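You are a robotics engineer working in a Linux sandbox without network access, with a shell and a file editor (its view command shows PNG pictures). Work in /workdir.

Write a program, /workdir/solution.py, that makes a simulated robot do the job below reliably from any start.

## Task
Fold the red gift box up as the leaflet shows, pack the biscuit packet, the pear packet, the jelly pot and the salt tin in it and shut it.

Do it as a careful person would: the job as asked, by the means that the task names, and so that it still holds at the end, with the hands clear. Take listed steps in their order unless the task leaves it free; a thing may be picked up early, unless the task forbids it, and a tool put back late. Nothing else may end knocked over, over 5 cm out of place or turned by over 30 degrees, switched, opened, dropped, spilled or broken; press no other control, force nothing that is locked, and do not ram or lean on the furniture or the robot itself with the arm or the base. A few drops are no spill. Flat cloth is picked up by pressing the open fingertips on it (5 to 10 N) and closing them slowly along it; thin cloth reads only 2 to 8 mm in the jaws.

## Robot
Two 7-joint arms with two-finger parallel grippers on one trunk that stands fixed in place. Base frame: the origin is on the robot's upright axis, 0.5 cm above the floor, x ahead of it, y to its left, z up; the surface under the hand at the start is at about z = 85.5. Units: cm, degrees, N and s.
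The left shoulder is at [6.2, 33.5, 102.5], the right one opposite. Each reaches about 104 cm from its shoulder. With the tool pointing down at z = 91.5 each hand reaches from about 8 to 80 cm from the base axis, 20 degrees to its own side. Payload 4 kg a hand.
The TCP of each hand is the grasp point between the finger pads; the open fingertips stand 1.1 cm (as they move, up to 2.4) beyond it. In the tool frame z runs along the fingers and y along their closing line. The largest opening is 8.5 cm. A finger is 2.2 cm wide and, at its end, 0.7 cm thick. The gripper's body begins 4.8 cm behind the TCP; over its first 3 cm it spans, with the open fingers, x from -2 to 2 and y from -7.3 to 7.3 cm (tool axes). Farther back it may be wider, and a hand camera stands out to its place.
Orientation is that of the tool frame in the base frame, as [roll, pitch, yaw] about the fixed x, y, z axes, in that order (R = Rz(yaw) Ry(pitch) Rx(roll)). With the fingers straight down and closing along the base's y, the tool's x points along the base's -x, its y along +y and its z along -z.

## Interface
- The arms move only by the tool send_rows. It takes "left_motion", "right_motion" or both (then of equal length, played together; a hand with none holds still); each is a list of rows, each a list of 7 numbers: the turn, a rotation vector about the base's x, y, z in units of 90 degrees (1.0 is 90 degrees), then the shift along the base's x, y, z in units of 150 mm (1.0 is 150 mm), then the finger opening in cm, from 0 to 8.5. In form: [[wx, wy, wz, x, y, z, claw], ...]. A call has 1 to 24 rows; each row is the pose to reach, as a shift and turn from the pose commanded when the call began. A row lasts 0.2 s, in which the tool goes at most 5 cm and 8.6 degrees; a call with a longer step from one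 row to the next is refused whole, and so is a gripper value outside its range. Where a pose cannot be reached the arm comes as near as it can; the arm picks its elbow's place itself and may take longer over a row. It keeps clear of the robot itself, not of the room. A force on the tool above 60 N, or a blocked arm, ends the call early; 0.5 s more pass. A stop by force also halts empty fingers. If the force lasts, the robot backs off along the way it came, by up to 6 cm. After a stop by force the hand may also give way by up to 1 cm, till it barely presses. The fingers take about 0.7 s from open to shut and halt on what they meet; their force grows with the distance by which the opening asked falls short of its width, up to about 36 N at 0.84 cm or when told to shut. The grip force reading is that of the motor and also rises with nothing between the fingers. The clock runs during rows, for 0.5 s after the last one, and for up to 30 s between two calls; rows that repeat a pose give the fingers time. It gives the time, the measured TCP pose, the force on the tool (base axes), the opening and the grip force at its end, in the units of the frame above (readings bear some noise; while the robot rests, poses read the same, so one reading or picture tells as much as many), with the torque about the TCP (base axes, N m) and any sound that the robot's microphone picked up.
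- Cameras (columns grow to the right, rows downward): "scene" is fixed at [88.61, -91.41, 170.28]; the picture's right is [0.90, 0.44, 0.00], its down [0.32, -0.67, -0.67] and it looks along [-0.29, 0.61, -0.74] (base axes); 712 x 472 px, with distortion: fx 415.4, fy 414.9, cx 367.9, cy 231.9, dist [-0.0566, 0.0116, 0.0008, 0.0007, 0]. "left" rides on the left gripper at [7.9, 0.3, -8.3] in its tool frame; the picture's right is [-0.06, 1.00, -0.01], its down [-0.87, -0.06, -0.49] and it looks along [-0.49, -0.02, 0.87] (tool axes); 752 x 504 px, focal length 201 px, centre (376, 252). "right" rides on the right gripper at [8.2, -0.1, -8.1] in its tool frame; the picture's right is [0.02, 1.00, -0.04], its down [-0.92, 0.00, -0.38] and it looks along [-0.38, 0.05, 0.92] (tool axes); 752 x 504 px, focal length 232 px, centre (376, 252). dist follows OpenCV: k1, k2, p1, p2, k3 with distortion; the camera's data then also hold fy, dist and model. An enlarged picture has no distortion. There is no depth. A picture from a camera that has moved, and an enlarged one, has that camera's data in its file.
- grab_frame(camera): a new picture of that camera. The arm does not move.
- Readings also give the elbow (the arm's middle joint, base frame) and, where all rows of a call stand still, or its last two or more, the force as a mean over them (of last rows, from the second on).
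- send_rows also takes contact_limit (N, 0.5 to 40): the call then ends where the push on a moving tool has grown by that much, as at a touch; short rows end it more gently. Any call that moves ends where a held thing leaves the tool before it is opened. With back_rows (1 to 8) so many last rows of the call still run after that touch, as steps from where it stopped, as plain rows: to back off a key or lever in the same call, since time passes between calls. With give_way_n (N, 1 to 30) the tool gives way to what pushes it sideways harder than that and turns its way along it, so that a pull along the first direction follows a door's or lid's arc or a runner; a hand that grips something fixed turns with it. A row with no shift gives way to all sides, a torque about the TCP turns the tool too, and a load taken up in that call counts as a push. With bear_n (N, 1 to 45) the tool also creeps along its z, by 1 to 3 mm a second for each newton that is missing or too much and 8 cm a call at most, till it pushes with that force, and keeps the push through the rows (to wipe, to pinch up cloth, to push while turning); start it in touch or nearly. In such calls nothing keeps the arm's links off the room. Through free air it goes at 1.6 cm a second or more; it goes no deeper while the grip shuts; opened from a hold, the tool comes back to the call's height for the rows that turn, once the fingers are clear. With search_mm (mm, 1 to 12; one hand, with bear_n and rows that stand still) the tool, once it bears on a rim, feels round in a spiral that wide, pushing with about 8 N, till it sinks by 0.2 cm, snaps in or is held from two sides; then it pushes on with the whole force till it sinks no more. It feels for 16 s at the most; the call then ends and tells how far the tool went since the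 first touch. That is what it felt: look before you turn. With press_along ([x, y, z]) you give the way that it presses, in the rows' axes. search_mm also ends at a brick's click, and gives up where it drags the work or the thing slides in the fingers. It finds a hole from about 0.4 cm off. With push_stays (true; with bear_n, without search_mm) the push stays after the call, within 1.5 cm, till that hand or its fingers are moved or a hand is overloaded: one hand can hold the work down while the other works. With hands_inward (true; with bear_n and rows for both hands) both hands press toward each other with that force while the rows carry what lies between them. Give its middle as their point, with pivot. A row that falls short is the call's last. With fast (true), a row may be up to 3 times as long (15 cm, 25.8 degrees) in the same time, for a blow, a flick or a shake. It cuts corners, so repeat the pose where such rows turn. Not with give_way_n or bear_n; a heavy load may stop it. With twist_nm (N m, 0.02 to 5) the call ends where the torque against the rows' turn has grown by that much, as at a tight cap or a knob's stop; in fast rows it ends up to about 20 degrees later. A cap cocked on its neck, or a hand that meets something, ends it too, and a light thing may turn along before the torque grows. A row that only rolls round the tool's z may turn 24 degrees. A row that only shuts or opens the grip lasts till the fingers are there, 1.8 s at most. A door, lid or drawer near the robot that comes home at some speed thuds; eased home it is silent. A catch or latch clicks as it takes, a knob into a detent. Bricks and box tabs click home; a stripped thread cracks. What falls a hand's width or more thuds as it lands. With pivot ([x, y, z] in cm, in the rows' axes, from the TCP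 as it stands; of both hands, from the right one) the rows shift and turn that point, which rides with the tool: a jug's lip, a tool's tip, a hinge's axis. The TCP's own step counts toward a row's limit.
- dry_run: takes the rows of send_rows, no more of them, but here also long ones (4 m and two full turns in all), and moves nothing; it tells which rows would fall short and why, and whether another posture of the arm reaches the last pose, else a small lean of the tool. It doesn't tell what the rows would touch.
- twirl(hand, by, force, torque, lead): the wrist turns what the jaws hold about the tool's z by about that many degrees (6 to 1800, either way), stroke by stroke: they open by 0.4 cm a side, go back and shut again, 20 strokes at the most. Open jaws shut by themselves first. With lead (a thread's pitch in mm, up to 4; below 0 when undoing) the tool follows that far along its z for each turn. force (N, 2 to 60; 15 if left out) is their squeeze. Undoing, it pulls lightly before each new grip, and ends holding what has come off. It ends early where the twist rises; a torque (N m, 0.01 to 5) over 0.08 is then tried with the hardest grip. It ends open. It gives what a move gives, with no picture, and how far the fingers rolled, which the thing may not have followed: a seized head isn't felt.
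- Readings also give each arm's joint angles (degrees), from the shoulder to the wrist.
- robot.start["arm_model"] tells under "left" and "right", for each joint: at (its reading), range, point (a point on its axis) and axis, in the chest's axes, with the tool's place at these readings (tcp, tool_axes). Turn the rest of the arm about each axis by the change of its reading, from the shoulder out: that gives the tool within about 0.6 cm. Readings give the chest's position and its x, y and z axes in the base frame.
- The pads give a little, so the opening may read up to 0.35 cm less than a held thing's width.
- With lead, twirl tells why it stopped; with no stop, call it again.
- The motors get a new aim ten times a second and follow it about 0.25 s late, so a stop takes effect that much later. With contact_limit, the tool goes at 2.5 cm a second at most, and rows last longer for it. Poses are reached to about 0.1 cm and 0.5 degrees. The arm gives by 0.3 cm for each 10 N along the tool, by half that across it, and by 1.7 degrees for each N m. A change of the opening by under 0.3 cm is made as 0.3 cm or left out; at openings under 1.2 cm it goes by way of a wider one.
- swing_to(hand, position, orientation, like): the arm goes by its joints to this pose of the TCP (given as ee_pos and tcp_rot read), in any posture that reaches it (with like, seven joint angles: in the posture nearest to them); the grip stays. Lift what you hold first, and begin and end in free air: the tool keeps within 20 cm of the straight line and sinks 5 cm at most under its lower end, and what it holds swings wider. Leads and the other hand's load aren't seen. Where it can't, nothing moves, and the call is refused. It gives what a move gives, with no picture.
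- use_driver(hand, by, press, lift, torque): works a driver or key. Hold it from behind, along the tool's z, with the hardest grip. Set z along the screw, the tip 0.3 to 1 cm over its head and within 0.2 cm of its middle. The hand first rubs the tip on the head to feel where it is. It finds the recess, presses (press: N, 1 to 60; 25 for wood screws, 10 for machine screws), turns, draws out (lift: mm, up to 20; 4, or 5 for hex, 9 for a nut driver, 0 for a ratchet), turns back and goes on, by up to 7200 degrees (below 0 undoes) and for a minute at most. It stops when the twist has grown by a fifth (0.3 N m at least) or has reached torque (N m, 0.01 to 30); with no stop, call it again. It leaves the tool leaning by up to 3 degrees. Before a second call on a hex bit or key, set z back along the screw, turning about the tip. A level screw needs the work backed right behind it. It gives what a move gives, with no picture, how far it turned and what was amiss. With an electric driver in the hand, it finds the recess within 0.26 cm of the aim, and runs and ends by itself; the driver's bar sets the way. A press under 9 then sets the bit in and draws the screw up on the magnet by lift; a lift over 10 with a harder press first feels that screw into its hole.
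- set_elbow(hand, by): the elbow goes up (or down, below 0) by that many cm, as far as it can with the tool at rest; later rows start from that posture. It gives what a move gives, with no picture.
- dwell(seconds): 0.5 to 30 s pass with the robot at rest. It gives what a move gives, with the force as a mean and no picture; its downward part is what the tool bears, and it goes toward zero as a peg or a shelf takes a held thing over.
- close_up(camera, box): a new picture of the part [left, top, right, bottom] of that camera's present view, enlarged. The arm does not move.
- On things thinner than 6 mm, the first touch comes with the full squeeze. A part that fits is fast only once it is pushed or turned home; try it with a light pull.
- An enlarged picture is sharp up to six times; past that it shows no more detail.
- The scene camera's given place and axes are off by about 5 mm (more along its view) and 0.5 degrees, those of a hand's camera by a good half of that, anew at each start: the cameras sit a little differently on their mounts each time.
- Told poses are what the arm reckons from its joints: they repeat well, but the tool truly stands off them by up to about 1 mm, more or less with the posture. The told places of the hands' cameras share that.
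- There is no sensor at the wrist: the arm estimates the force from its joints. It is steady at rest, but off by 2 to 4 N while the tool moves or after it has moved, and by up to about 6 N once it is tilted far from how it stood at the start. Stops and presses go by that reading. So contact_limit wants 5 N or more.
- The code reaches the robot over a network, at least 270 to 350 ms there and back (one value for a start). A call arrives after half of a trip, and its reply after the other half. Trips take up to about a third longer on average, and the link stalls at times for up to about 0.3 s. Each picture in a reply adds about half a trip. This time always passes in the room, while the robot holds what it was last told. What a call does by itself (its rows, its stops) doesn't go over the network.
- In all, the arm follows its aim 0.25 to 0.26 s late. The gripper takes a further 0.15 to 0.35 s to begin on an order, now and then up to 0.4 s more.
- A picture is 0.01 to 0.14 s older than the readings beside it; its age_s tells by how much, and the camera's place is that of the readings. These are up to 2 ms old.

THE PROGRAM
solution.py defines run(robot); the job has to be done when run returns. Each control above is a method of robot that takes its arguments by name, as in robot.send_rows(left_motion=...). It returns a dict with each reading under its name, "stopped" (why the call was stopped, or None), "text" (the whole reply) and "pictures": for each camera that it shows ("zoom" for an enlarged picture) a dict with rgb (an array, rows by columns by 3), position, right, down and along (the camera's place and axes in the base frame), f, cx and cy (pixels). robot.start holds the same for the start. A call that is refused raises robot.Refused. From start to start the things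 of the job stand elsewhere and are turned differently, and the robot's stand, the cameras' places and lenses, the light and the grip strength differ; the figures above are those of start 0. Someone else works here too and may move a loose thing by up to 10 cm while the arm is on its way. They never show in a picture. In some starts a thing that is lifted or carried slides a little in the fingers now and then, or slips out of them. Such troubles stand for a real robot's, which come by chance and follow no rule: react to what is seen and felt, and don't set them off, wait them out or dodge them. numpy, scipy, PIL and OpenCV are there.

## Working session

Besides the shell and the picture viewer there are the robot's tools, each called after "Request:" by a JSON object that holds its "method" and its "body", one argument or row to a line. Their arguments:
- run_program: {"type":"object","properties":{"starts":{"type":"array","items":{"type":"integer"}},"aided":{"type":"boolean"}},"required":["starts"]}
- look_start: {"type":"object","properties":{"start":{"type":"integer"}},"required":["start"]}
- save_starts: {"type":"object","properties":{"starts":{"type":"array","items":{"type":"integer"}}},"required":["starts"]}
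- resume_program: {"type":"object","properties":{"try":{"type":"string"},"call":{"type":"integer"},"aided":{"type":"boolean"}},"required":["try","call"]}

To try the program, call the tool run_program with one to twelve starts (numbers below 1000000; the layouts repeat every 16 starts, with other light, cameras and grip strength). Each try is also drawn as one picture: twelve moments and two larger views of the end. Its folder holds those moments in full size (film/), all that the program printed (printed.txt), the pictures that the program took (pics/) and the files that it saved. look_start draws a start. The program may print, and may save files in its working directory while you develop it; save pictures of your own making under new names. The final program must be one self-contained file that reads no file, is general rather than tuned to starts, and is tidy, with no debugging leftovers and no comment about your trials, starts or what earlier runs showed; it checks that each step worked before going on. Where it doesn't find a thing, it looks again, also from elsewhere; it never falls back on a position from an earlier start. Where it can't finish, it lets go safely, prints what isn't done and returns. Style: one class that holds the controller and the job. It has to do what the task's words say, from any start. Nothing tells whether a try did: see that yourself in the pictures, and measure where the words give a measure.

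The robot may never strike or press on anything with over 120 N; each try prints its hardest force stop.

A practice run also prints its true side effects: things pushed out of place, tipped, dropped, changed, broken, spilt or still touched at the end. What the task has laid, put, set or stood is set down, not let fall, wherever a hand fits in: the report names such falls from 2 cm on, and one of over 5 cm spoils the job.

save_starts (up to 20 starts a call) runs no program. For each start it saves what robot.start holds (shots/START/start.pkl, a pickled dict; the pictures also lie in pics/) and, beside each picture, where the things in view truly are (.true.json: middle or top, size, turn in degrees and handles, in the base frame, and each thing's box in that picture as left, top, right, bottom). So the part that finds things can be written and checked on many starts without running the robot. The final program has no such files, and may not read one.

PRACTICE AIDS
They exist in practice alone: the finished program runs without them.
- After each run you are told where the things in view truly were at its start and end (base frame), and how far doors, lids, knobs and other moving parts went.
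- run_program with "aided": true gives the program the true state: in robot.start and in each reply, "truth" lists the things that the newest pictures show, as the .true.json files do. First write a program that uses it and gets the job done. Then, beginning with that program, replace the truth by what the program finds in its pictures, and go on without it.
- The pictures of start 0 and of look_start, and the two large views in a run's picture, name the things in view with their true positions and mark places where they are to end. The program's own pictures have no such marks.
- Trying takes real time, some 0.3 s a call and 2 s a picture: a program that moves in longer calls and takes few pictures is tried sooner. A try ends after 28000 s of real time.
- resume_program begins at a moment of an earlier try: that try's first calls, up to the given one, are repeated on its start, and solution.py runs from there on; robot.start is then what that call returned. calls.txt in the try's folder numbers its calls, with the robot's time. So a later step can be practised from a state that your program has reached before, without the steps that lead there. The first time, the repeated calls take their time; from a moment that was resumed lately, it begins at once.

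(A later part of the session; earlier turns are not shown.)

Request:
{"method": "run_program", "body": {
  "starts": [74,78,79,81,83,85,86,87,88,89,91,92],
  "aided": true
}}

```text
start 74: the program ran to its end; ended at 835 s after 380 calls; force stops 0; side effects: gb pears was dropped, not set down; pear packet was let fall 8 cm into its place; picture: runs/060_start74/film.png
truly, at the start (base frame, cm): red gift box middle [49.6, -19.5, 86.0], turned -122.0 degrees; biscuit packet middle [55.8, 22.8, 88.3], turned -122.0 degrees; red gift box inside top [50.0, -19.7, 86.1], turned -122.0 degrees; pear packet middle [52.1, 14.1, 88.3], turned 145.0 degrees; jelly pot middle [46.6, 22.7, 88.7], turned 173.0 degrees; salt tin middle [44.6, 16.8, 88.4], turned 17.0 degrees; red gift box front wall middle [42.0, -14.8, 86.0], turned to 0.0 degrees (shut 90.0, open 0.0); red gift box right front ear middle [35.5, -25.5, 86.0], turned to -0.0 degrees (shut 90.0, open 0.0); red gift box left front ear middle [48.7, -4.2, 86.0], turned to -0.0 degrees (shut 90.0, open 0.0); serving board middle [49.5, 19.5, 86.5], turned -101.0 degrees; red gift box right outer wall middle [42.8, -30.5, 86.0], turned to 0.0 degrees (shut 90.0, open 0.0); red gift box left outer wall middle [56.5, -8.4, 86.0], turned to 0.0 degrees (shut 90.0, open 0.0); red gift box right wall top middle [41.2, -33.2, 86.0], turned to 0.0 degrees (shut 90.0, open 0.0); red gift box left wall top middle [58.1, -5.8, 86.0], turned to 0.0 degrees (shut 90.0, open 0.0); red gift box right inner wall middle [39.5, -35.8, 86.0], turned to 0.0 degrees (shut 90.0, open 0.0); red gift box back wall middle [57.3, -24.2, 86.0], turned to -0.0 degrees (shut 90.0, open 0.0)
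truly, at the end (base frame, cm): red gift box middle [52.7, -12.2, 86.0], turned -91.0 degrees; biscuit packet middle [53.2, -8.2, 87.3], turned 179.0 degrees; red gift box inside top [53.1, -12.2, 86.1], turned -91.0 degrees; pear packet middle [50.7, 2.9, 87.1], turned 179.0 degrees; jelly pot middle [46.6, 22.7, 88.7], turned 173.0 degrees; salt tin middle [44.6, 16.8, 88.4], turned 17.0 degrees; fondue pot middle [57.7, 67.8, 96.8], turned -66.0 degrees; fondue warmer heat dial middle [54.3, 60.6, 88.9], turned to 0.0 degrees (shut 0.0, open 90.0); red gift box right lid wing middle [59.3, -21.5, 98.4], turned to 93.1 degrees (shut 90.0, open 0.0); red gift box tuck flap middle [62.4, -12.4, 104.8], turned to 61.3 degrees (shut 90.0, open 0.0); fondue warmer middle [55.4, 72.0, 89.0], turned -6.0 degrees; red gift box right wall top middle [52.4, -22.1, 91.8], turned to 90.5 degrees (shut 90.0, open 0.0); red gift box lid middle [61.4, -12.4, 97.2], turned to -24.4 degrees (shut 90.0, open 0.0); raclette cheese slice middle [53.1, 40.7, 86.7]; cheese plate middle [49.3, 41.1, 86.3], turned 84.0 degrees; raclette cheese slice middle [45.5, 41.5, 86.7]
truly, parts that move: red gift box front wall turns from 90 (shut) to 0 (open) degrees: 0 at the start, 0 to 151.4 on the way, 89.4 at the end; red gift box right front ear turns from 90 (shut) to 0 (open) degrees: -0 at the start, -33.6 to 149.4 on the way, 89.5 at the end; red gift box left front ear turns from 90 (shut) to 0 (open) degrees: -0 at the start, -33.6 to 153 on the way, 89.5 at the end; red gift box right outer wall turns from 90 (shut) to 0 (open) degrees: 0 at the start, 0 to 90.4 on the way, 89.6 at the end; red gift box left outer wall turns from 90 (shut) to 0 (open) degrees: 0 at the start, -0.1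 to 90.4 on the way, 89.6 at the end; red gift box right wall top turns from 90 (shut) to 0 (open) degrees: 0 at the start, 0 to 103.7 on the way, 90.5 at the end; red gift box left wall top turns from 90 (shut) to 0 (open) degrees: 0 at the start, 0 to 103.5 on the way, 89.8 at the end; red gift box right inner wall turns from 90 (shut) to 0 (open) degrees: 0 at the start, 0 to 106.6 on the way, 90 at the end
Stopped: the pear packet isn't to be seen. Not done: pack the pear packet, pack the jelly pot, pack the salt tin, shut the box.

start 78: the program ran to its end; ended at 912 s after 405 calls; force stops 0; side effects: none; picture: runs/060_start78/film.png
truly, at the start (base frame, cm): red gift box middle [54.8, -33.6, 86.7], turned -114.0 degrees; biscuit packet middle [51.1, 11.8, 89.0], turned 42.0 degrees; red gift box inside top [55.1, -33.8, 86.8], turned -114.0 degrees; pear packet middle [57.1, 8.6, 89.1], turned -123.0 degrees; jelly pot middle [53.1, -0.1, 89.5], turned -129.0 degrees; salt tin middle [45.0, 1.3, 89.2], turned -50.0 degrees; red gift box front wall middle [46.6, -30.0, 86.7], turned to 0.0 degrees (shut 90.0, open 0.0); serving board middle [51.9, 4.6, 87.2], turned -20.0 degrees; red gift box right front ear middle [41.6, -41.5, 86.7], turned to -0.0 degrees (shut 90.0, open 0.0); red gift box left front ear middle [51.8, -18.6, 86.7], turned to -0.0 degrees (shut 90.0, open 0.0); red gift box right outer wall middle [49.5, -45.5, 86.7], turned to 0.0 degrees (shut 90.0, open 0.0); raclette cheese slice middle [47.9, 27.3, 87.5]; red gift box left outer wall middle [60.1, -21.8, 86.7], turned to 0.0 degrees (shut 90.0, open 0.0); red gift box right wall top middle [48.2, -48.4, 86.7], turned to 0.0 degrees (shut 90.0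, open 0.0); red gift box left wall top middle [61.3, -18.9, 86.7], turned to 0.0 degrees (shut 90.0, open 0.0); cheese plate middle [51.6, 27.0, 87.1], turned 85.0 degrees
truly, at the end (base frame, cm): juice glass middle [73.2, 3.9, 91.0], turned 93.0 degrees; juice glass middle [71.7, -7.9, 91.0], turned 84.0 degrees; red gift box left wall top middle [62.6, -15.5, 92.6], turned to 89.9 degrees (shut 90.0, open 0.0); red gift box left outer wall middle [62.8, -15.3, 89.7], turned to 89.6 degrees (shut 90.0, open 0.0); serving board middle [51.9, 4.6, 87.2], turned -20.0 degrees; red gift box left lid wing middle [62.2, -15.8, 90.2], turned to 89.4 degrees (shut 90.0, open 0.0); red gift box left inner wall middle [62.5, -15.6, 89.7], turned to 90.1 degrees (shut 90.0, open 0.0); red gift box right wall top middle [49.0, -29.8, 92.6], turned to 89.8 degrees (shut 90.0, open 0.0); orange half middle [84.0, 0.1, 89.7], turned 85.0 degrees; orange half middle [83.3, -8.1, 89.7], turned 85.0 degrees; breakfast board middle [83.9, -1.1, 87.3], turned 85.0 degrees; orange half middle [84.7, 8.3, 89.7], turned 85.0 degrees; red gift box right lid wing middle [49.4, -29.3, 90.2], turned to 89.2 degrees (shut 90.0, open 0.0); red gift box right outer wall middle [48.9, -29.9, 89.7], turned to 89.6 degrees (shut 90.0, open 0.0); red gift box right inner wall middle [49.2, -29.6, 89.7], turned to 90.5 degrees (shut 90.0, open 0.0); red gift box lid middle [55.9, -22.7, 92.3], turned to 91.5 degrees (shut 90.0, open 0.0)
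truly, parts that move: red gift box front wall turns from 90 (shut) to 0 (open) degrees: 0 at the start, 0 to 150.2 on the way, 89.4 at the end; red gift box right front ear turns from 90 (shut) to 0 (open) degrees: -0 at the start, -27.7 to 149.6 on the way, 89.5 at the end; red gift box left front ear turns from 90 (shut) to 0 (open) degrees: -0 at the start, -27.7 to 156.6 on the way, 89.5 at the end; red gift box right outer wall turns from 90 (shut) to 0 (open) degrees: 0 at the start, 0 to 90.4 on the way, 89.6 at the end; red gift box left outer wall turns from 90 (shut) to 0 (open) degrees: 0 at the start, 0 to 90.4 on the way, 89.6 at the end; red gift box right wall top turns from 90 (shut) to 0 (open) degrees: 0 at the start, 0 to 103.8 on the way, 89.8 at the end; red gift box left wall top turns from 90 (shut) to 0 (open) degrees: 0 at the start, 0 to 102.5 on the way, 89.9 at the end; red gift box left inner wall turns from 90 (shut) to 0 (open) degrees: 0 at the start, 0 to 104.5 on the way, 90.1 at the end
The box is folded, packed and shut.

start 79: the program ran to its end; ended at 957 s after 437 calls; force stops 0; side effects: none; picture: runs/060_start79/film.png
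truly, at the start (base frame, cm): red gift box middle [57.9, -8.7, 86.6], turned -84.0 degrees; biscuit packet middle [63.3, 31.3, 89.0], turned -157.0 degrees; red gift box inside top [58.3, -8.7, 86.7], turned -84.0 degrees; pear packet middle [60.6, 23.4, 88.9], turned 138.0 degrees; jelly pot middle [51.2, 27.3, 89.4], turned 54.0 degrees; salt tin middle [53.5, 35.8, 89.1], turned -86.0 degrees; red gift box front wall middle [49.0, -9.6, 86.6], turned to 0.0 degrees (shut 90.0, open 0.0); red gift box left front ear middle [47.8, 2.9, 86.6], turned to -0.0 degrees (shut 90.0, open 0.0); serving board middle [57.1, 28.9, 87.1], turned -103.0 degrees; red gift box right front ear middle [50.3, -22.1, 86.6], turned to -0.0 degrees (shut 90.0, open 0.0); raclette cheese slice middle [47.5, 49.4, 87.3]; red gift box left outer wall middle [56.6, 4.2, 86.6], turned to 0.0 degrees (shut 90.0, open 0.0); red gift box left inner wall middle [56.0, 10.4, 86.6], turned to 0.0 degrees (shut 90.0, open 0.0); red gift box right outer wall middle [59.2, -21.6, 86.6], turned to 0.0 degrees (shut 90.0, open 0.0); red gift box left wall top middle [56.3, 7.4, 86.6], turned to 0.0 degrees (shut 90.0, open 0.0); cheese plate middle [51.3, 49.8, 86.9], turned 95.0 degrees
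truly, at the end (base frame, cm): serving board middle [57.1, 28.9, 87.1], turned -103.0 degrees; red gift box left wall top middle [58.9, 5.9, 92.4], turned to 91.1 degrees (shut 90.0, open 0.0); red gift box right wall top middle [51.3, -12.4, 92.4], turned to 89.5 degrees (shut 90.0, open 0.0); red gift box left outer wall middle [58.9, 6.1, 89.5], turned to 89.6 degrees (shut 90.0, open 0.0); red gift box left lid wing middle [58.5, 5.2, 90.0], turned to 93.7 degrees (shut 90.0, open 0.0); red gift box left inner wall middle [58.8, 5.6, 89.5], turned to 88.8 degrees (shut 90.0, open 0.0); red gift box right lid wing middle [51.5, -11.6, 90.0], turned to 93.5 degrees (shut 90.0, open 0.0); red gift box right outer wall middle [51.2, -12.6, 89.5], turned to 89.6 degrees (shut 90.0, open 0.0); red gift box right inner wall middle [51.4, -12.1, 89.5], turned to 90.8 degrees (shut 90.0, open 0.0); juice glass middle [76.4, 29.0, 91.1], turned 95.0 degrees; juice glass middle [77.3, 19.0, 91.1], turned 95.0 degrees; red gift box lid middle [55.1, -3.3, 92.2], turned to 91.4 degrees (shut 90.0, open 0.0); red gift box front wall middle [49.4, -0.9, 89.4], turned to 89.4 degrees (shut 90.0, open 0.0); red gift box tuck flap middle [49.6, -1.0, 89.3], turned to 88.1 degrees (shut 90.0, open 0.0); red gift box back wall middle [60.7, -5.6, 89.5], turned to 90.5 degrees (shut 90.0, open 0.0); raclette cheese slice middle [55.1, 50.1, 87.3]
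truly, parts that move: red gift box front wall turns from 90 (shut) to 0 (open) degrees: 0 at the start, 0 to 151 on the way, 89.4 at the end; red gift box left front ear turns from 90 (shut) to 0 (open) degrees: -0 at the start, -31.6 to 152.2 on the way, 89.5 at the end; red gift box right front ear turns from 90 (shut) to 0 (open) degrees: -0 at the start, -31.6 to 148.3 on the way, 89.5 at the end; red gift box left outer wall turns from 90 (shut) to 0 (open) degrees: 0 at the start, -0.1 to 90.5 on the way, 89.6 at the end; red gift box left inner wall turns from 90 (shut) to 0 (open) degrees: 0 at the start, 0 to 106.6 on the way, 88.8 at the end; red gift box right outer wall turns from 90 (shut) to 0 (open) degrees: 0 at the start, 0 to 90.4 on the way, 89.6 at the end; red gift box left wall top turns from 90 (shut) to 0 (open) degrees: 0 at the start, 0 to 103.4 on the way, 91.1 at the end; red gift box right wall top turns from 90 (shut) to 0 (open) degrees: 0 at the start, 0 to 103.8 on the way, 89.5 at the end
The box is folded, packed and shut.

start 81: the program ran to its end; ended at 1023 s after 458 calls; force stops 0; side effects: none; picture: runs/060_start81/film.png
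truly, at the start (base frame, cm): red gift box middle [44.8, -17.8, 85.6], turned -115.0 degrees; biscuit packet middle [51.8, 12.4, 88.1], turned -133.0 degrees; red gift box inside top [45.2, -18.0, 85.7], turned -115.0 degrees; pear packet middle [52.6, 23.0, 88.0], turned 176.0 degrees; jelly pot middle [42.5, 24.2, 88.3], turned 106.0 degrees; salt tin middle [41.9, 13.4, 88.1], turned 12.0 degrees; red gift box front wall middle [36.7, -13.9, 85.6], turned to 0.0 degrees (shut 90.0, open 0.0); red gift box back wall middle [53.0, -21.7, 85.6], turned to -0.0 degrees (shut 90.0, open 0.0); red gift box left outer wall middle [50.4, -6.1, 85.6], turned to 0.0 degrees (shut 90.0, open 0.0); red gift box right outer wall middle [39.2, -29.5, 85.6], turned to 0.0 degrees (shut 90.0, open 0.0); red gift box left front ear middle [42.2, -2.7, 85.6], turned to -0.0 degrees (shut 90.0, open 0.0); red gift box right front ear middle [31.4, -25.3, 85.6], turned to -0.0 degrees (shut 90.0, open 0.0); red gift box left wall top middle [51.7, -3.2, 85.6], turned to 0.0 degrees (shut 90.0, open 0.0); red gift box left back ear middle [58.2, -10.3, 85.6], turned to 0.0 degrees (shut 90.0, open 0.0); red gift box right wall top middle [37.9, -32.4, 85.6], turned to 0.0 degrees (shut 90.0, open 0.0); red gift box right back ear middle [47.4, -32.9, 85.6], turned to 0.0 degrees (shut 90.0, open 0.0)
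truly, at the end (base frame, cm): serving board middle [49.1, 17.2, 86.1], turned -99.0 degrees; red gift box left wall top middle [51.7, -4.0, 91.4], turned to 92.0 degrees (shut 90.0, open 0.0); red gift box left outer wall middle [51.7, -3.8, 88.5], turned to 89.5 degrees (shut 90.0, open 0.0); red gift box left lid wing middle [51.5, -4.7, 89.0], turned to 93.3 degrees (shut 90.0, open 0.0); red gift box left inner wall middle [51.6, -4.3, 88.6], turned to 87.3 degrees (shut 90.0, open 0.0); red gift box right wall top middle [48.1, -23.4, 91.4], turned to 90.6 degrees (shut 90.0, open 0.0); juice glass middle [65.4, 6.4, 89.9], turned 46.0 degrees; juice glass middle [66.6, 18.7, 89.9], turned 114.0 degrees; red gift box right lid wing middle [48.2, -22.6, 89.0], turned to 94.1 degrees (shut 90.0, open 0.0); red gift box right outer wall middle [48.1, -23.6, 88.5], turned to 89.6 degrees (shut 90.0, open 0.0); red gift box right inner wall middle [48.2, -23.2, 88.6], turned to 89.7 degrees (shut 90.0, open 0.0); red gift box lid middle [49.9, -13.7, 91.2], turned to 91.5 degrees (shut 90.0, open 0.0); red gift box front wall middle [43.9, -12.6, 88.5], turned to 89.5 degrees (shut 90.0, open 0.0); red gift box tuck flap middle [44.1, -12.6, 88.4], turned to 88.0 degrees (shut 90.0, open 0.0); red gift box back wall middle [55.9, -14.8, 88.5], turned to 90.5 degrees (shut 90.0, open 0.0); walnut middle [61.1, -49.6, 87.4], turned 137.0 degrees
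truly, parts that move: red gift box front wall turns from 90 (shut) to 0 (open) degrees: 0 at the start, 0 to 150.2 on the way, 89.5 at the end; red gift box back wall turns from 90 (shut) to 0 (open) degrees: -0 at the start, -0 to 91.8 on the way, 90.5 at the end; red gift box left outer wall turns from 90 (shut) to 0 (open) degrees: 0 at the start, -0.7 to 90.4 on the way, 89.5 at the end; red gift box right outer wall turns from 90 (shut) to 0 (open) degrees: 0 at the start, 0 to 90.4 on the way, 89.6 at the end; red gift box left front ear turns from 90 (shut) to 0 (open) degrees: -0 at the start, -27.7 to 150.6 on the way, 89.5 at the end; red gift box right front ear turns from 90 (shut) to 0 (open) degrees: -0 at the start, -27.7 to 151.4 on the way, 89.5 at the end; red gift box left wall top turns from 90 (shut) to 0 (open) degrees: 0 at the start, 0 to 103.9 on the way, 92 at the end; red gift box left back ear turns from 90 (shut) to 0 (open) degrees: 0 at the start, 0 to 152.5 on the way, 89.5 at the end
The box is folded, packed and shut.

start 83: the program ran to its end; ended at 213 s after 70 calls; force stops 0; side effects: none; picture: runs/060_start83/film.png
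truly, at the start (base frame, cm): red gift box middle [46.0, -26.4, 85.3], turned -127.0 degrees; biscuit packet middle [48.1, 15.7, 87.7], turned 84.0 degrees; red gift box inside top [46.4, -26.6, 85.4], turned -127.0 degrees; pear packet middle [40.2, 18.8, 87.7], turned -20.0 degrees; jelly pot middle [40.8, 8.8, 88.0], turned 2.0 degrees; salt tin middle [47.2, 7.8, 87.7], turned 45.0 degrees; serving board middle [44.2, 12.7, 85.8], turned 3.0 degrees; red gift box front wall middle [38.9, -20.9, 85.3], turned to 0.0 degrees (shut 90.0, open 0.0); red gift box left front ear middle [46.6, -11.0, 85.3], turned to -0.0 degrees (shut 90.0, open 0.0); red gift box right front ear middle [31.4, -31.0, 85.3], turned to -0.0 degrees (shut 90.0, open 0.0); red gift box left outer wall middle [53.9, -16.0, 85.3], turned to 0.0 degrees (shut 90.0, open 0.0); red gift box left wall top middle [55.8, -13.5, 85.3], turned to 0.0 degrees (shut 90.0, open 0.0); raclette cheese slice middle [39.5, 36.6, 86.1]; juice glass middle [61.4, 11.2, 89.6], turned 91.0 degrees; red gift box right outer wall middle [38.2, -36.7, 85.3], turned to 0.0 degrees (shut 90.0, open 0.0); cheese plate middle [43.3, 36.3, 85.7], turned 86.0 degrees
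truly, at the end (base frame, cm): red gift box middle [46.5, -26.1, 85.4], turned -126.0 degrees; biscuit packet middle [48.1, 15.7, 87.7], turned 84.0 degrees; red gift box inside top [46.9, -26.4, 85.5], turned -126.0 degrees; pear packet middle [40.2, 18.8, 87.7], turned -20.0 degrees; jelly pot middle [40.8, 8.8, 88.0], turned 2.0 degrees; salt tin middle [47.2, 7.8, 87.7], turned 45.0 degrees; red gift box left outer wall middle [54.2, -15.7, 85.4], turned to 0.0 degrees (shut 90.0, open 0.0); red gift box left back ear middle [61.1, -21.3, 85.4], turned to 0.0 degrees (shut 90.0, open 0.0); red gift box left wall top middle [56.1, -13.1, 85.4], turned to -0.0 degrees (shut 90.0, open 0.0); red gift box left inner wall middle [57.9, -10.7, 85.4], turned to -0.0 degrees (shut 90.0, open 0.0); red gift box left front ear middle [46.8, -10.8, 85.7], turned to -0.0 degrees (shut 90.0, open 0.0); red gift box back wall middle [53.8, -31.5, 85.3], turned to -0.0 degrees (shut 90.0, open 0.0); red gift box left lid wing middle [67.9, -27.6, 85.4], turned to 0.0 degrees (shut 90.0, open 0.0); red gift box front wall middle [39.3, -20.9, 85.7], turned to 7.5 degrees (shut 90.0, open 0.0); juice glass middle [61.8, -0.8, 89.6], turned 78.0 degrees; red gift box right front ear middle [32.0, -31.0, 85.7], turned to 0.0 degrees (shut 90.0, open 0.0)
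truly, parts that move: red gift box front wall turns from 90 (shut) to 0 (open) degrees: 0 at the start, 0 to 7.5 on the way, 7.5 at the end; red gift box left front ear turns from 90 (shut) to 0 (open) degrees: -0 at the start, -0 to -0 on the way, -0 at the end; red gift box right front ear turns from 90 (shut) to 0 (open) degrees: -0 at the start, -0 to -0 on the way, 0 at the end; red gift box left outer wall turns from 90 (shut) to 0 (open) degrees: 0 at the start, 0 to 0 on the way, 0 at the end; red gift box left wall top turns from 90 (shut) to 0 (open) degrees: 0 at the start, 0 to 0 on the way, -0 at the end; red gift box right outer wall turns from 90 (shut) to 0 (open) degrees: 0 at the start, 0 to 0.2 on the way, 0.1 at the end; red gift box left inner wall turns from 90 (shut) to 0 (open) degrees: 0 at the start, 0 to 0 on the way, -0 at the end; red gift box right wall top turns from 90 (shut) to 0 (open) degrees: 0 at the start, 0 to 0 on the way, -0 at the end
Stopped: the right front ear panel doesn't stay folded. Not done: fold its walls, crease its lid, make room for packing, pack the biscuit packet, pack the pear packet, pack the jelly pot, pack the salt tin, shut the box.

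start 85: the program ran to its end; ended at 910 s after 407 calls; force stops 0; side effects: none; picture: runs/060_start85/film.png
truly, at the start (base frame, cm): red gift box middle [49.8, -20.2, 86.3], turned -71.0 degrees; biscuit packet middle [54.8, 17.4, 88.6], turned 27.0 degrees; red gift box inside top [50.2, -20.0, 86.4], turned -71.0 degrees; pear packet middle [52.3, 8.9, 88.5], turned 43.0 degrees; jelly pot middle [43.6, 6.4, 88.8], turned 179.0 degrees; salt tin middle [41.1, 15.6, 88.7], turned 34.0 degrees; red gift box left front ear middle [37.3, -11.3, 86.3], turned to -0.0 degrees (shut 90.0, open 0.0); serving board middle [50.2, 12.5, 86.7], turned -83.0 degrees; red gift box front wall middle [41.3, -23.2, 86.3], turned to 0.0 degrees (shut 90.0, open 0.0); red gift box left outer wall middle [45.5, -7.9, 86.3], turned to 0.0 degrees (shut 90.0, open 0.0); red gift box left inner wall middle [43.4, -2.0, 86.3], turned to 0.0 degrees (shut 90.0, open 0.0); red gift box left wall top middle [44.4, -5.0, 86.3], turned to 0.0 degrees (shut 90.0, open 0.0); red gift box left back ear middle [54.0, -5.4, 86.3], turned to 0.0 degrees (shut 90.0, open 0.0); raclette cheese slice middle [41.9, 37.7, 86.9]; red gift box back wall middle [58.3, -17.2, 86.3], turned to -0.0 degrees (shut 90.0, open 0.0); red gift box right front ear middle [45.6, -34.9, 86.3], turned to -0.0 degrees (shut 90.0, open 0.0)
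truly, at the end (base frame, cm): serving board middle [50.2, 12.5, 86.7], turned -83.0 degrees; red gift box left wall top middle [51.0, -10.2, 92.1], turned to 91.4 degrees (shut 90.0, open 0.0); red gift box left outer wall middle [51.1, -10.0, 89.2], turned to 89.6 degrees (shut 90.0, open 0.0); red gift box left lid wing middle [50.7, -10.8, 89.7], turned to 90.3 degrees (shut 90.0, open 0.0); red gift box left inner wall middle [50.9, -10.5, 89.2], turned to 88.5 degrees (shut 90.0, open 0.0); red gift box right wall top middle [43.9, -28.7, 92.1], turned to 90.5 degrees (shut 90.0, open 0.0); red gift box right lid wing middle [44.1, -28.0, 89.7], turned to 91.2 degrees (shut 90.0, open 0.0); juice glass middle [69.0, 4.8, 90.2], turned 90.0 degrees; red gift box right outer wall middle [43.8, -28.9, 89.2], turned to 89.6 degrees (shut 90.0, open 0.0); red gift box right inner wall middle [44.0, -28.4, 89.2], turned to 89.7 degrees (shut 90.0, open 0.0); juice glass middle [67.7, 18.8, 90.2], turned 69.0 degrees; red gift box lid middle [47.5, -19.5, 91.9], turned to 91.4 degrees (shut 90.0, open 0.0); red gift box front wall middle [41.8, -17.2, 89.1], turned to 89.4 degrees (shut 90.0, open 0.0); red gift box tuck flap middle [42.0, -17.3, 89.0], turned to 88.1 degrees (shut 90.0, open 0.0); red gift box back wall middle [53.1, -21.6, 89.2], turned to 90.6 degrees (shut 90.0, open 0.0); walnut middle [68.5, -52.7, 88.0], turned 144.0 degrees
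truly, parts that move: red gift box left front ear turns from 90 (shut) to 0 (open) degrees: -0 at the start, -27.7 to 158.9 on the way, 89.5 at the end; red gift box front wall turns from 90 (shut) to 0 (open) degrees: 0 at the start, 0 to 150 on the way, 89.4 at the end; red gift box left outer wall turns from 90 (shut) to 0 (open) degrees: 0 at the start, 0 to 90.7 on the way, 89.6 at the end; red gift box left inner wall turns from 90 (shut) to 0 (open) degrees: 0 at the start, 0 to 106.1 on the way, 88.5 at the end; red gift box left wall top turns from 90 (shut) to 0 (open) degrees: 0 at the start, 0 to 103.2 on the way, 91.4 at the end; red gift box left back ear turns from 90 (shut) to 0 (open) degrees: 0 at the start, 0 to 152.6 on the way, 89.5 at the end; red gift box back wall turns from 90 (shut) to 0 (open) degrees: -0 at the start, -0 to 91.8 on the way, 90.6 at the end; red gift box right front ear turns from 90 (shut) to 0 (open) degrees: -0 at the start, -27.7 to 148.5 on the way, 89.5 at the end
The box is folded, packed and shut.

start 86: the program ran to its end; ended at 899 s after 412 calls; force stops 0; side effects: none; picture: runs/060_start86/film.png
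truly, at the start (base frame, cm): red gift box middle [48.4, -7.6, 86.8], turned -86.0 degrees; biscuit packet middle [56.4, 29.6, 89.2], turned -145.0 degrees; red gift box inside top [48.8, -7.5, 86.9], turned -86.0 degrees; pear packet middle [54.5, 21.5, 89.0], turned -22.0 degrees; jelly pot middle [42.8, 23.0, 89.5], turned 180.0 degrees; salt tin middle [45.7, 29.6, 89.3], turned 117.0 degrees; red gift box front wall middle [39.5, -8.2, 86.8], turned to 0.0 degrees (shut 90.0, open 0.0); red gift box left front ear middle [38.7, 4.3, 86.8], turned to -0.0 degrees (shut 90.0, open 0.0); red gift box left outer wall middle [47.5, 5.4, 86.8], turned to 0.0 degrees (shut 90.0, open 0.0); red gift box left wall top middle [47.2, 8.5, 86.8], turned to 0.0 degrees (shut 90.0, open 0.0); red gift box right front ear middle [40.5, -20.7, 86.8], turned to -0.0 degrees (shut 90.0, open 0.0); red gift box left inner wall middle [47.0, 11.6, 86.8], turned to 0.0 degrees (shut 90.0, open 0.0); red gift box right outer wall middle [49.4, -20.5, 86.8], turned to 0.0 degrees (shut 90.0, open 0.0); red gift box back wall middle [57.4, -6.9, 86.8], turned to -0.0 degrees (shut 90.0, open 0.0); red gift box left back ear middle [56.3, 5.6, 86.8], turned to 0.0 degrees (shut 90.0, open 0.0); red gift box right wall top middle [49.6, -23.7, 86.8], turned to 0.0 degrees (shut 90.0, open 0.0)
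truly, at the end (base frame, cm): serving board middle [51.3, 26.1, 87.3], turned -99.0 degrees; red gift box left wall top middle [47.1, 5.9, 92.6], turned to 90.1 degrees (shut 90.0, open 0.0); red gift box left outer wall middle [47.1, 6.1, 89.7], turned to 89.6 degrees (shut 90.0, open 0.0); red gift box left inner wall middle [47.1, 5.6, 89.8], turned to 89.9 degrees (shut 90.0, open 0.0); red gift box left lid wing middle [47.0, 5.1, 90.2], turned to 94.3 degrees (shut 90.0, open 0.0); red gift box right wall top middle [46.9, -13.9, 92.6], turned to 89.5 degrees (shut 90.0, open 0.0); juice glass middle [68.8, 18.4, 90.7], turned 116.0 degrees; red gift box right lid wing middle [46.8, -13.1, 90.2], turned to 92.9 degrees (shut 90.0, open 0.0); red gift box right outer wall middle [46.9, -14.1, 89.7], turned to 89.6 degrees (shut 90.0, open 0.0); red gift box right inner wall middle [46.9, -13.6, 89.8], turned to 90.8 degrees (shut 90.0, open 0.0); juice glass middle [69.0, 27.6, 90.7], turned 115.0 degrees; red gift box lid middle [47.1, -4.0, 92.4], turned to 91.5 degrees (shut 90.0, open 0.0); red gift box back wall middle [53.1, -4.1, 89.7], turned to 90.5 degrees (shut 90.0, open 0.0); red gift box tuck flap middle [41.1, -3.9, 89.6], turned to 88.0 degrees (shut 90.0, open 0.0); red gift box front wall middle [40.9, -3.9, 89.7], turned to 89.4 degrees (shut 90.0, open 0.0); raclette cheese slice middle [49.4, 47.6, 87.5]
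truly, parts that move: red gift box front wall turns from 90 (shut) to 0 (open) degrees: 0 at the start, 0 to 151.5 on the way, 89.4 at the end; red gift box left front ear turns from 90 (shut) to 0 (open) degrees: -0 at the start, -34.1 to 159.7 on the way, 89.5 at the end; red gift box left outer wall turns from 90 (shut) to 0 (open) degrees: 0 at the start, -0.1 to 90.5 on the way, 89.6 at the end; red gift box left wall top turns from 90 (shut) to 0 (open) degrees: 0 at the start, 0 to 103.3 on the way, 90.1 at the end; red gift box right front ear turns from 90 (shut) to 0 (open) degrees: -0 at the start, -34.1 to 150.3 on the way, 89.5 at the end; red gift box left inner wall turns from 90 (shut) to 0 (open) degrees: 0 at the start, 0 to 106.1 on the way, 89.9 at the end; red gift box right outer wall turns from 90 (shut) to 0 (open) degrees: 0 at the start, 0 to 90.4 on the way, 89.6 at the end; red gift box back wall turns from 90 (shut) to 0 (open) degrees: -0 at the start, -0 to 91.7 on the way, 90.5 at the end
The box is folded, packed and shut.

start 87: the program ran to its end; ended at 940 s after 437 calls; force stops 0; side effects: none; picture: runs/060_start87/film.png
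truly, at the start (base frame, cm): red gift box middle [52.4, -7.0, 86.3], turned -86.0 degrees; biscuit packet middle [54.4, 29.0, 88.6], turned -18.0 degrees; red gift box inside top [52.8, -7.0, 86.4], turned -86.0 degrees; pear packet middle [57.4, 21.7, 88.6], turned 163.0 degrees; jelly pot middle [45.0, 28.8, 88.9], turned -169.0 degrees; salt tin middle [46.9, 21.4, 88.7], turned -116.0 degrees; red gift box front wall middle [43.5, -7.6, 86.3], turned to 0.0 degrees (shut 90.0, open 0.0); red gift box left front ear middle [42.8, 4.9, 86.3], turned to -0.0 degrees (shut 90.0, open 0.0); red gift box left outer wall middle [51.6, 5.9, 86.3], turned to 0.0 degrees (shut 90.0, open 0.0); red gift box right front ear middle [44.4, -20.1, 86.3], turned to -0.0 degrees (shut 90.0, open 0.0); red gift box left wall top middle [51.4, 9.1, 86.3], turned to 0.0 degrees (shut 90.0, open 0.0); red gift box left inner wall middle [51.2, 12.1, 86.3], turned to 0.0 degrees (shut 90.0, open 0.0); red gift box right outer wall middle [53.3, -20.0, 86.3], turned to 0.0 degrees (shut 90.0, open 0.0); red gift box back wall middle [61.4, -6.5, 86.3], turned to -0.0 degrees (shut 90.0, open 0.0); red gift box left back ear middle [60.5, 6.0, 86.3], turned to 0.0 degrees (shut 90.0, open 0.0); red gift box right wall top middle [53.5, -23.1, 86.3], turned to 0.0 degrees (shut 90.0, open 0.0)
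truly, at the end (base frame, cm): serving board middle [51.0, 24.7, 86.8], turned -78.0 degrees; red gift box left wall top middle [50.0, 5.2, 92.1], turned to 90.0 degrees (shut 90.0, open 0.0); red gift box left outer wall middle [50.0, 5.4, 89.2], turned to 89.6 degrees (shut 90.0, open 0.0); red gift box left lid wing middle [49.8, 4.5, 89.7], turned to 92.1 degrees (shut 90.0, open 0.0); red gift box left inner wall middle [49.9, 4.9, 89.2], turned to 90.1 degrees (shut 90.0, open 0.0); red gift box right wall top middle [47.4, -14.4, 92.1], turned to 90.3 degrees (shut 90.0, open 0.0); juice glass middle [66.7, 12.0, 90.7], turned 93.0 degrees; juice glass middle [69.4, 22.6, 90.7], turned 112.0 degrees; red gift box right lid wing middle [47.4, -13.7, 89.7], turned to 91.2 degrees (shut 90.0, open 0.0); red gift box right outer wall middle [47.4, -14.6, 89.2], turned to 89.6 degrees (shut 90.0, open 0.0); red gift box right inner wall middle [47.4, -14.2, 89.2], turned to 90.0 degrees (shut 90.0, open 0.0); red gift box lid middle [48.7, -4.6, 91.9], turned to 91.4 degrees (shut 90.0, open 0.0); red gift box front wall middle [42.6, -3.8, 89.2], turned to 89.5 degrees (shut 90.0, open 0.0); red gift box back wall middle [54.7, -5.4, 89.2], turned to 90.6 degrees (shut 90.0, open 0.0); raclette cheese slice middle [48.2, 47.8, 87.0]; cheese plate middle [44.4, 47.6, 86.6], turned 93.0 degrees
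truly, parts that move: red gift box front wall turns from 90 (shut) to 0 (open) degrees: 0 at the start, 0 to 150.6 on the way, 89.5 at the end; red gift box left front ear turns from 90 (shut) to 0 (open) degrees: -0 at the start, -29.7 to 151.9 on the way, 89.5 at the end; red gift box left outer wall turns from 90 (shut) to 0 (open) degrees: 0 at the start, 0 to 90.4 on the way, 89.6 at the end; red gift box right front ear turns from 90 (shut) to 0 (open) degrees: -0 at the start, -29.7 to 148.6 on the way, 89.5 at the end; red gift box left wall top turns from 90 (shut) to 0 (open) degrees: 0 at the start, 0 to 103.7 on the way, 90 at the end; red gift box left inner wall turns from 90 (shut) to 0 (open) degrees: 0 at the start, 0 to 95.5 on the way, 90.1 at the end; red gift box right outer wall turns from 90 (shut) to 0 (open) degrees: 0 at the start, 0 to 90.4 on the way, 89.6 at the end; red gift box back wall turns from 90 (shut) to 0 (open) degrees: -0 at the start, -0 to 91.8 on the way, 90.6 at the end
The box is folded, packed and shut.

start 88: the program ran to its end; ended at 924 s after 408 calls; force stops 0; side effects: none; picture: runs/060_start88/film.png
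truly, at the start (base frame, cm): red gift box middle [48.5, -25.3, 86.4], turned -78.0 degrees; biscuit packet middle [52.4, 16.2, 88.9], turned -85.0 degrees; red gift box inside top [48.9, -25.2, 86.5], turned -78.0 degrees; pear packet middle [47.9, 9.3, 88.6], turned -4.0 degrees; jelly pot middle [39.1, 12.5, 89.1], turned 19.0 degrees; salt tin middle [42.2, 20.6, 88.8], turned -7.0 degrees; red gift box left front ear middle [37.3, -14.9, 86.4], turned to -0.0 degrees (shut 90.0, open 0.0); red gift box left outer wall middle [45.8, -12.6, 86.4], turned to 0.0 degrees (shut 90.0, open 0.0); red gift box front wall middle [39.8, -27.2, 86.4], turned to 0.0 degrees (shut 90.0, open 0.0); red gift box left wall top middle [45.2, -9.5, 86.4], turned to 0.0 degrees (shut 90.0, open 0.0); serving board middle [48.0, 14.3, 86.9], turned -116.0 degrees; red gift box left inner wall middle [44.5, -6.5, 86.4], turned to 0.0 degrees (shut 90.0, open 0.0); red gift box left back ear middle [54.6, -11.2, 86.4], turned to 0.0 degrees (shut 90.0, open 0.0); red gift box back wall middle [57.3, -23.4, 86.4], turned to -0.0 degrees (shut 90.0, open 0.0); red gift box right front ear middle [42.5, -39.4, 86.4], turned to -0.0 degrees (shut 90.0, open 0.0); red gift box right outer wall middle [51.2, -38.0, 86.4], turned to 0.0 degrees (shut 90.0, open 0.0)
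truly, at the end (base frame, cm): serving board middle [48.0, 14.4, 86.9], turned -116.0 degrees; red gift box left wall top middle [47.3, -6.4, 92.2], turned to 94.8 degrees (shut 90.0, open 0.0); red gift box left outer wall middle [47.3, -6.2, 89.3], turned to 89.6 degrees (shut 90.0, open 0.0); red gift box left inner wall middle [47.4, -6.7, 89.3], turned to 84.6 degrees (shut 90.0, open 0.0); red gift box left lid wing middle [47.3, -7.3, 89.8], turned to 95.4 degrees (shut 90.0, open 0.0); red gift box right wall top middle [49.3, -26.1, 92.2], turned to 91.1 degrees (shut 90.0, open 0.0); juice glass middle [64.6, 6.0, 90.5], turned 111.0 degrees; red gift box right lid wing middle [49.1, -25.3, 89.8], turned to 95.6 degrees (shut 90.0, open 0.0); red gift box right outer wall middle [49.3, -26.3, 89.3], turned to 89.6 degrees (shut 90.0, open 0.0); red gift box right inner wall middle [49.2, -25.9, 89.3], turned to 89.2 degrees (shut 90.0, open 0.0); juice glass middle [67.6, 15.0, 90.5], turned 95.0 degrees; red gift box lid middle [48.4, -16.3, 92.0], turned to 91.5 degrees (shut 90.0, open 0.0); red gift box front wall middle [42.2, -16.9, 89.3], turned to 89.4 degrees (shut 90.0, open 0.0); red gift box tuck flap middle [42.4, -16.8, 89.2], turned to 88.0 degrees (shut 90.0, open 0.0); red gift box back wall middle [54.3, -15.7, 89.3], turned to 90.5 degrees (shut 90.0, open 0.0); walnut middle [57.8, -53.6, 88.2], turned 136.0 degrees
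truly, parts that move: red gift box left front ear turns from 90 (shut) to 0 (open) degrees: -0 at the start, -22.9 to 150.6 on the way, 89.5 at the end; red gift box left outer wall turns from 90 (shut) to 0 (open) degrees: 0 at the start, 0 to 90.4 on the way, 89.6 at the end; red gift box front wall turns from 90 (shut) to 0 (open) degrees: 0 at the start, 0 to 147.3 on the way, 89.4 at the end; red gift box left wall top turns from 90 (shut) to 0 (open) degrees: 0 at the start, 0 to 103.6 on the way, 94.8 at the end; red gift box left inner wall turns from 90 (shut) to 0 (open) degrees: 0 at the start, 0 to 106.6 on the way, 84.6 at the end; red gift box left back ear turns from 90 (shut) to 0 (open) degrees: 0 at the start, 0 to 150.5 on the way, 89.6 at the end; red gift box back wall turns from 90 (shut) to 0 (open) degrees: -0 at the start, -0 to 91.8 on the way, 90.5 at the end; red gift box right front ear turns from 90 (shut) to 0 (open) degrees: -0 at the start, -22.9 to 147.4 on the way, 89.5 at the end
The box is folded, packed and shut.

start 89: the program ran to its end; ended at 953 s after 417 calls; force stops 0; side effects: none; picture: runs/060_start89/film.png
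truly, at the start (base frame, cm): red gift box middle [52.1, -17.2, 85.9], turned -95.0 degrees; biscuit packet middle [54.0, 11.8, 88.3], turned -38.0 degrees; red gift box inside top [52.5, -17.2, 86.0], turned -95.0 degrees; pear packet middle [62.5, 14.0, 88.2], turned -149.0 degrees; jelly pot middle [60.0, 21.8, 88.7], turned 1.0 degrees; salt tin middle [51.2, 24.5, 88.2], turned -26.0 degrees; red gift box left front ear middle [44.3, -4.0, 85.9], turned to 0.0 degrees (shut 90.0, open 0.0); red gift box front wall middle [43.2, -16.5, 85.9], turned to 0.0 degrees (shut 90.0, open 0.0); red gift box left outer wall middle [53.1, -4.2, 85.9], turned to 0.0 degrees (shut 90.0, open 0.0); red gift box left wall top middle [53.4, -1.1, 85.9], turned to 0.0 degrees (shut 90.0, open 0.0); red gift box right front ear middle [42.3, -29.0, 85.9], turned to 0.0 degrees (shut 90.0, open 0.0); red gift box left inner wall middle [53.6, 2.0, 85.9], turned to 0.0 degrees (shut 90.0, open 0.0); serving board middle [57.7, 17.6, 86.4], turned -177.0 degrees; raclette cheese slice middle [54.4, 38.9, 86.6]; red gift box right outer wall middle [51.0, -30.1, 85.9], turned to 0.0 degrees (shut 90.0, open 0.0); red gift box left back ear middle [61.9, -5.4, 85.9], turned to 0.0 degrees (shut 90.0, open 0.0)
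truly, at the end (base frame, cm): red gift box left wall top middle [54.3, -3.7, 91.7], turned to 93.1 degrees (shut 90.0, open 0.0); serving board middle [57.7, 17.6, 86.4], turned -177.0 degrees; red gift box left outer wall middle [54.4, -3.5, 88.8], turned to 89.6 degrees (shut 90.0, open 0.0); red gift box left lid wing middle [54.2, -4.4, 89.3], turned to 93.6 degrees (shut 90.0, open 0.0); red gift box left inner wall middle [54.3, -3.9, 88.8], turned to 86.9 degrees (shut 90.0, open 0.0); red gift box right wall top middle [52.5, -23.4, 91.7], turned to 91.7 degrees (shut 90.0, open 0.0); red gift box right lid wing middle [52.5, -22.6, 89.3], turned to 93.9 degrees (shut 90.0, open 0.0); red gift box right outer wall middle [52.5, -23.6, 88.8], turned to 89.6 degrees (shut 90.0, open 0.0); red gift box right inner wall middle [52.6, -23.1, 88.8], turned to 88.5 degrees (shut 90.0, open 0.0); red gift box lid middle [53.5, -13.5, 91.5], turned to 91.5 degrees (shut 90.0, open 0.0); red gift box front wall middle [47.3, -13.0, 88.8], turned to 89.6 degrees (shut 90.0, open 0.0); red gift box tuck flap middle [47.6, -13.0, 88.7], turned to 88.0 degrees (shut 90.0, open 0.0); juice glass middle [75.0, 17.5, 90.4], turned 31.0 degrees; red gift box back wall middle [59.5, -14.1, 88.8], turned to 90.5 degrees (shut 90.0, open 0.0); raclette cheese slice middle [54.4, 38.9, 86.6]; juice glass middle [78.9, 4.1, 90.4], turned 86.0 degrees
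truly, parts that move: red gift box left front ear turns from 90 (shut) to 0 (open) degrees: 0 at the start, -39.7 to 150.2 on the way, 89.6 at the end; red gift box front wall turns from 90 (shut) to 0 (open) degrees: 0 at the start, -2 to 152.7 on the way, 89.6 at the end; red gift box left outer wall turns from 90 (shut) to 0 (open) degrees: 0 at the start, -0.1 to 90.4 on the way, 89.6 at the end; red gift box left wall top turns from 90 (shut) to 0 (open) degrees: 0 at the start, 0 to 103.2 on the way, 93.1 at the end; red gift box right front ear turns from 90 (shut) to 0 (open) degrees: 0 at the start, -39.7 to 149.5 on the way, 89.6 at the end; red gift box left inner wall turns from 90 (shut) to 0 (open) degrees: 0 at the start, 0 to 95.2 on the way, 86.9 at the end; red gift box right outer wall turns from 90 (shut) to 0 (open) degrees: 0 at the start, 0 to 90.4 on the way, 89.6 at the end; red gift box left back ear turns from 90 (shut) to 0 (open) degrees: 0 at the start, 0 to 152.4 on the way, 89.6 at the end
The box is folded, packed and shut.

start 91: the program ran to its end; ended at 991 s after 430 calls; force stops 1, the hardest at 79 N; side effects: caquelon was pushed out of place; picture: runs/060_start91/film.png
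truly, at the start (base frame, cm): red gift box middle [48.5, -30.5, 86.4], turned -67.0 degrees; biscuit packet middle [47.3, 15.3, 89.0], turned -75.0 degrees; red gift box inside top [48.9, -30.3, 86.5], turned -67.0 degrees; pear packet middle [49.0, 7.7, 88.8], turned 12.0 degrees; jelly pot middle [37.2, 15.1, 89.2], turned 94.0 degrees; salt tin middle [37.3, 3.6, 88.9], turned -84.0 degrees; serving board middle [42.5, 11.2, 87.0], turned -79.0 degrees; red gift box left outer wall middle [43.6, -18.5, 86.4], turned to 0.0 degrees (shut 90.0, open 0.0); red gift box left front ear middle [35.6, -22.3, 86.4], turned to -0.0 degrees (shut 90.0, open 0.0); red gift box left wall top middle [42.4, -15.6, 86.4], turned to 0.0 degrees (shut 90.0, open 0.0); juice glass middle [63.4, 12.4, 90.7], turned 99.0 degrees; red gift box left inner wall middle [41.2, -12.7, 86.4], turned to 0.0 degrees (shut 90.0, open 0.0); red gift box left back ear middle [51.9, -15.5, 86.4], turned to 0.0 degrees (shut 90.0, open 0.0); red gift box front wall middle [40.3, -33.9, 86.4], turned to 0.0 degrees (shut 90.0, open 0.0); raclette cheese slice middle [43.9, 33.0, 87.2]; cheese plate middle [40.1, 33.1, 86.8], turned 89.0 degrees
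truly, at the end (base frame, cm): serving board middle [42.5, 11.2, 87.0], turned -79.0 degrees; red gift box left wall top middle [51.8, -11.0, 92.2], turned to 92.1 degrees (shut 90.0, open 0.0); red gift box left outer wall middle [51.8, -10.8, 89.4], turned to 89.6 degrees (shut 90.0, open 0.0); juice glass middle [62.0, -3.9, 90.7], turned 83.0 degrees; juice glass middle [63.4, 12.4, 90.7], turned 99.0 degrees; red gift box right wall top middle [46.4, -30.0, 92.3], turned to 90.4 degrees (shut 90.0, open 0.0); red gift box left lid wing middle [51.5, -11.7, 89.9], turned to 93.3 degrees (shut 90.0, open 0.0); red gift box left inner wall middle [51.7, -11.3, 89.4], turned to 87.9 degrees (shut 90.0, open 0.0); red gift box right lid wing middle [46.5, -29.5, 89.9], turned to 89.1 degrees (shut 90.0, open 0.0); red gift box right outer wall middle [46.4, -30.3, 89.4], turned to 89.6 degrees (shut 90.0, open 0.0); red gift box right inner wall middle [46.5, -29.8, 89.4], turned to 89.9 degrees (shut 90.0, open 0.0); red gift box lid middle [49.2, -20.6, 92.0], turned to 91.5 degrees (shut 90.0, open 0.0); red gift box front wall middle [43.2, -18.9, 89.3], turned to 89.5 degrees (shut 90.0, open 0.0); red gift box tuck flap middle [43.4, -18.9, 89.2], turned to 88.0 degrees (shut 90.0, open 0.0); red gift box back wall middle [54.9, -22.2, 89.4], turned to 90.5 degrees (shut 90.0, open 0.0); orange half middle [74.1, 8.5, 89.5], turned 89.0 degrees
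truly, parts that move: red gift box left outer wall turns from 90 (shut) to 0 (open) degrees: 0 at the start, 0 to 90.4 on the way, 89.6 at the end; red gift box left front ear turns from 90 (shut) to 0 (open) degrees: -0 at the start, -31.2 to 154 on the way, 89.5 at the end; red gift box left wall top turns from 90 (shut) to 0 (open) degrees: 0 at the start, 0 to 103.6 on the way, 92.1 at the end; red gift box left inner wall turns from 90 (shut) to 0 (open) degrees: 0 at the start, 0 to 106.2 on the way, 87.9 at the end; red gift box left back ear turns from 90 (shut) to 0 (open) degrees: 0 at the start, 0 to 153.1 on the way, 89.5 at the end; red gift box front wall turns from 90 (shut) to 0 (open) degrees: 0 at the start, 0 to 150.9 on the way, 89.5 at the end; red gift box right front ear turns from 90 (shut) to 0 (open) degrees: -0 at the start, -31.2 to 153.6 on the way, 89.5 at the end; red gift box right outer wall turns from 90 (shut) to 0 (open) degrees: 0 at the start, 0 to 90.4 on the way, 89.6 at the end
The box is folded, packed and shut.

start 92: the program ran to its end; ended at 451 s after 194 calls; force stops 0; side effects: none; picture: runs/060_start92/film.png
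truly, at the start (base frame, cm): red gift box middle [46.3, -19.7, 86.2], turned -86.0 degrees; biscuit packet middle [40.4, 19.9, 88.7], turned 139.0 degrees; red gift box inside top [46.7, -19.7, 86.3], turned -86.0 degrees; pear packet middle [40.0, 10.1, 88.4], turned 7.0 degrees; jelly pot middle [48.8, 9.9, 89.0], turned 89.0 degrees; salt tin middle [49.5, 17.2, 88.7], turned 173.0 degrees; serving board middle [44.6, 14.1, 86.7], turned 82.0 degrees; red gift box left inner wall middle [45.1, -0.6, 86.2], turned to 0.0 degrees (shut 90.0, open 0.0); juice glass middle [63.1, 19.8, 90.4], turned 98.0 degrees; red gift box left wall top middle [45.3, -3.6, 86.2], turned to 0.0 degrees (shut 90.0, open 0.0); juice glass middle [63.2, 3.5, 90.4], turned 84.0 degrees; red gift box front wall middle [37.4, -20.3, 86.2], turned to 0.0 degrees (shut 90.0, open 0.0); red gift box left outer wall middle [45.5, -6.8, 86.2], turned to 0.0 degrees (shut 90.0, open 0.0); red gift box right front ear middle [38.3, -32.8, 86.2], turned to -0.0 degrees (shut 90.0, open 0.0); red gift box left front ear middle [36.7, -7.8, 86.2], turned to -0.0 degrees (shut 90.0, open 0.0); red gift box left back ear middle [54.4, -6.7, 86.2], turned to 0.0 degrees (shut 90.0, open 0.0)
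truly, at the end (base frame, cm): red gift box middle [46.7, -19.9, 86.2], turned -88.0 degrees; biscuit packet middle [40.4, 19.9, 88.7], turned 139.0 degrees; red gift box inside top [47.1, -19.9, 86.3], turned -88.0 degrees; pear packet middle [40.0, 10.1, 88.4], turned 7.0 degrees; jelly pot middle [48.8, 9.9, 89.0], turned 89.0 degrees; salt tin middle [49.5, 17.2, 88.7], turned 173.0 degrees; red gift box right back ear middle [53.3, -29.6, 90.1], turned to 88.0 degrees (shut 90.0, open 0.0); red gift box right front ear middle [43.6, -30.0, 89.0], turned to 86.5 degrees (shut 90.0, open 0.0); red gift box right outer wall middle [47.1, -32.9, 86.3], turned to 0.7 degrees (shut 90.0, open 0.0); red gift box right wall top middle [47.2, -36.0, 86.3], turned to 0.1 degrees (shut 90.0, open 0.0); red gift box right lid wing middle [62.1, -30.9, 94.3], turned to 0.0 degrees (shut 90.0, open 0.0); red gift box right inner wall middle [47.3, -39.1, 86.3], turned to -0.0 degrees (shut 90.0, open 0.0); red gift box front wall middle [40.6, -20.1, 89.1], turned to 89.3 degrees (shut 90.0, open 0.0); red gift box back wall middle [55.0, -19.6, 88.2], turned to 42.1 degrees (shut 90.0, open 0.0); red gift box lid middle [61.6, -19.4, 94.1], turned to -0.1 degrees (shut 90.0, open 0.0); red gift box left inner wall middle [46.3, -5.1, 90.8], turned to 56.6 degrees (shut 90.0, open 0.0)
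truly, parts that move: red gift box left inner wall turns from 90 (shut) to 0 (open) degrees: 0 at the start, 0 to 107.9 on the way, 56.6 at the end; red gift box left wall top turns from 90 (shut) to 0 (open) degrees: 0 at the start, 0 to 73.6 on the way, 41.5 at the end; red gift box front wall turns from 90 (shut) to 0 (open) degrees: 0 at the start, 0 to 150.2 on the way, 89.3 at the end; red gift box left outer wall turns from 90 (shut) to 0 (open) degrees: 0 at the start, 0 to 90.9 on the way, 4.6 at the end; red gift box right front ear turns from 90 (shut) to 0 (open) degrees: -0 at the start, -27.8 to 149.2 on the way, 86.5 at the end; red gift box left front ear turns from 90 (shut) to 0 (open) degrees: -0 at the start, -27.8 to 151.7 on the way, 89.4 at the end; red gift box left back ear turns from 90 (shut) to 0 (open) degrees: 0 at the start, 0 to 151.8 on the way, 86.6 at the end; red gift box right outer wall turns from 90 (shut) to 0 (open) degrees: 0 at the start, 0 to 14.9 on the way, 0.7 at the end
Stopped: the left side doesn't lock. Not done: fold its walls, crease its lid, make room for packing, pack the biscuit packet, pack the pear packet, pack the jelly pot, pack the salt tin, shut the box.
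```

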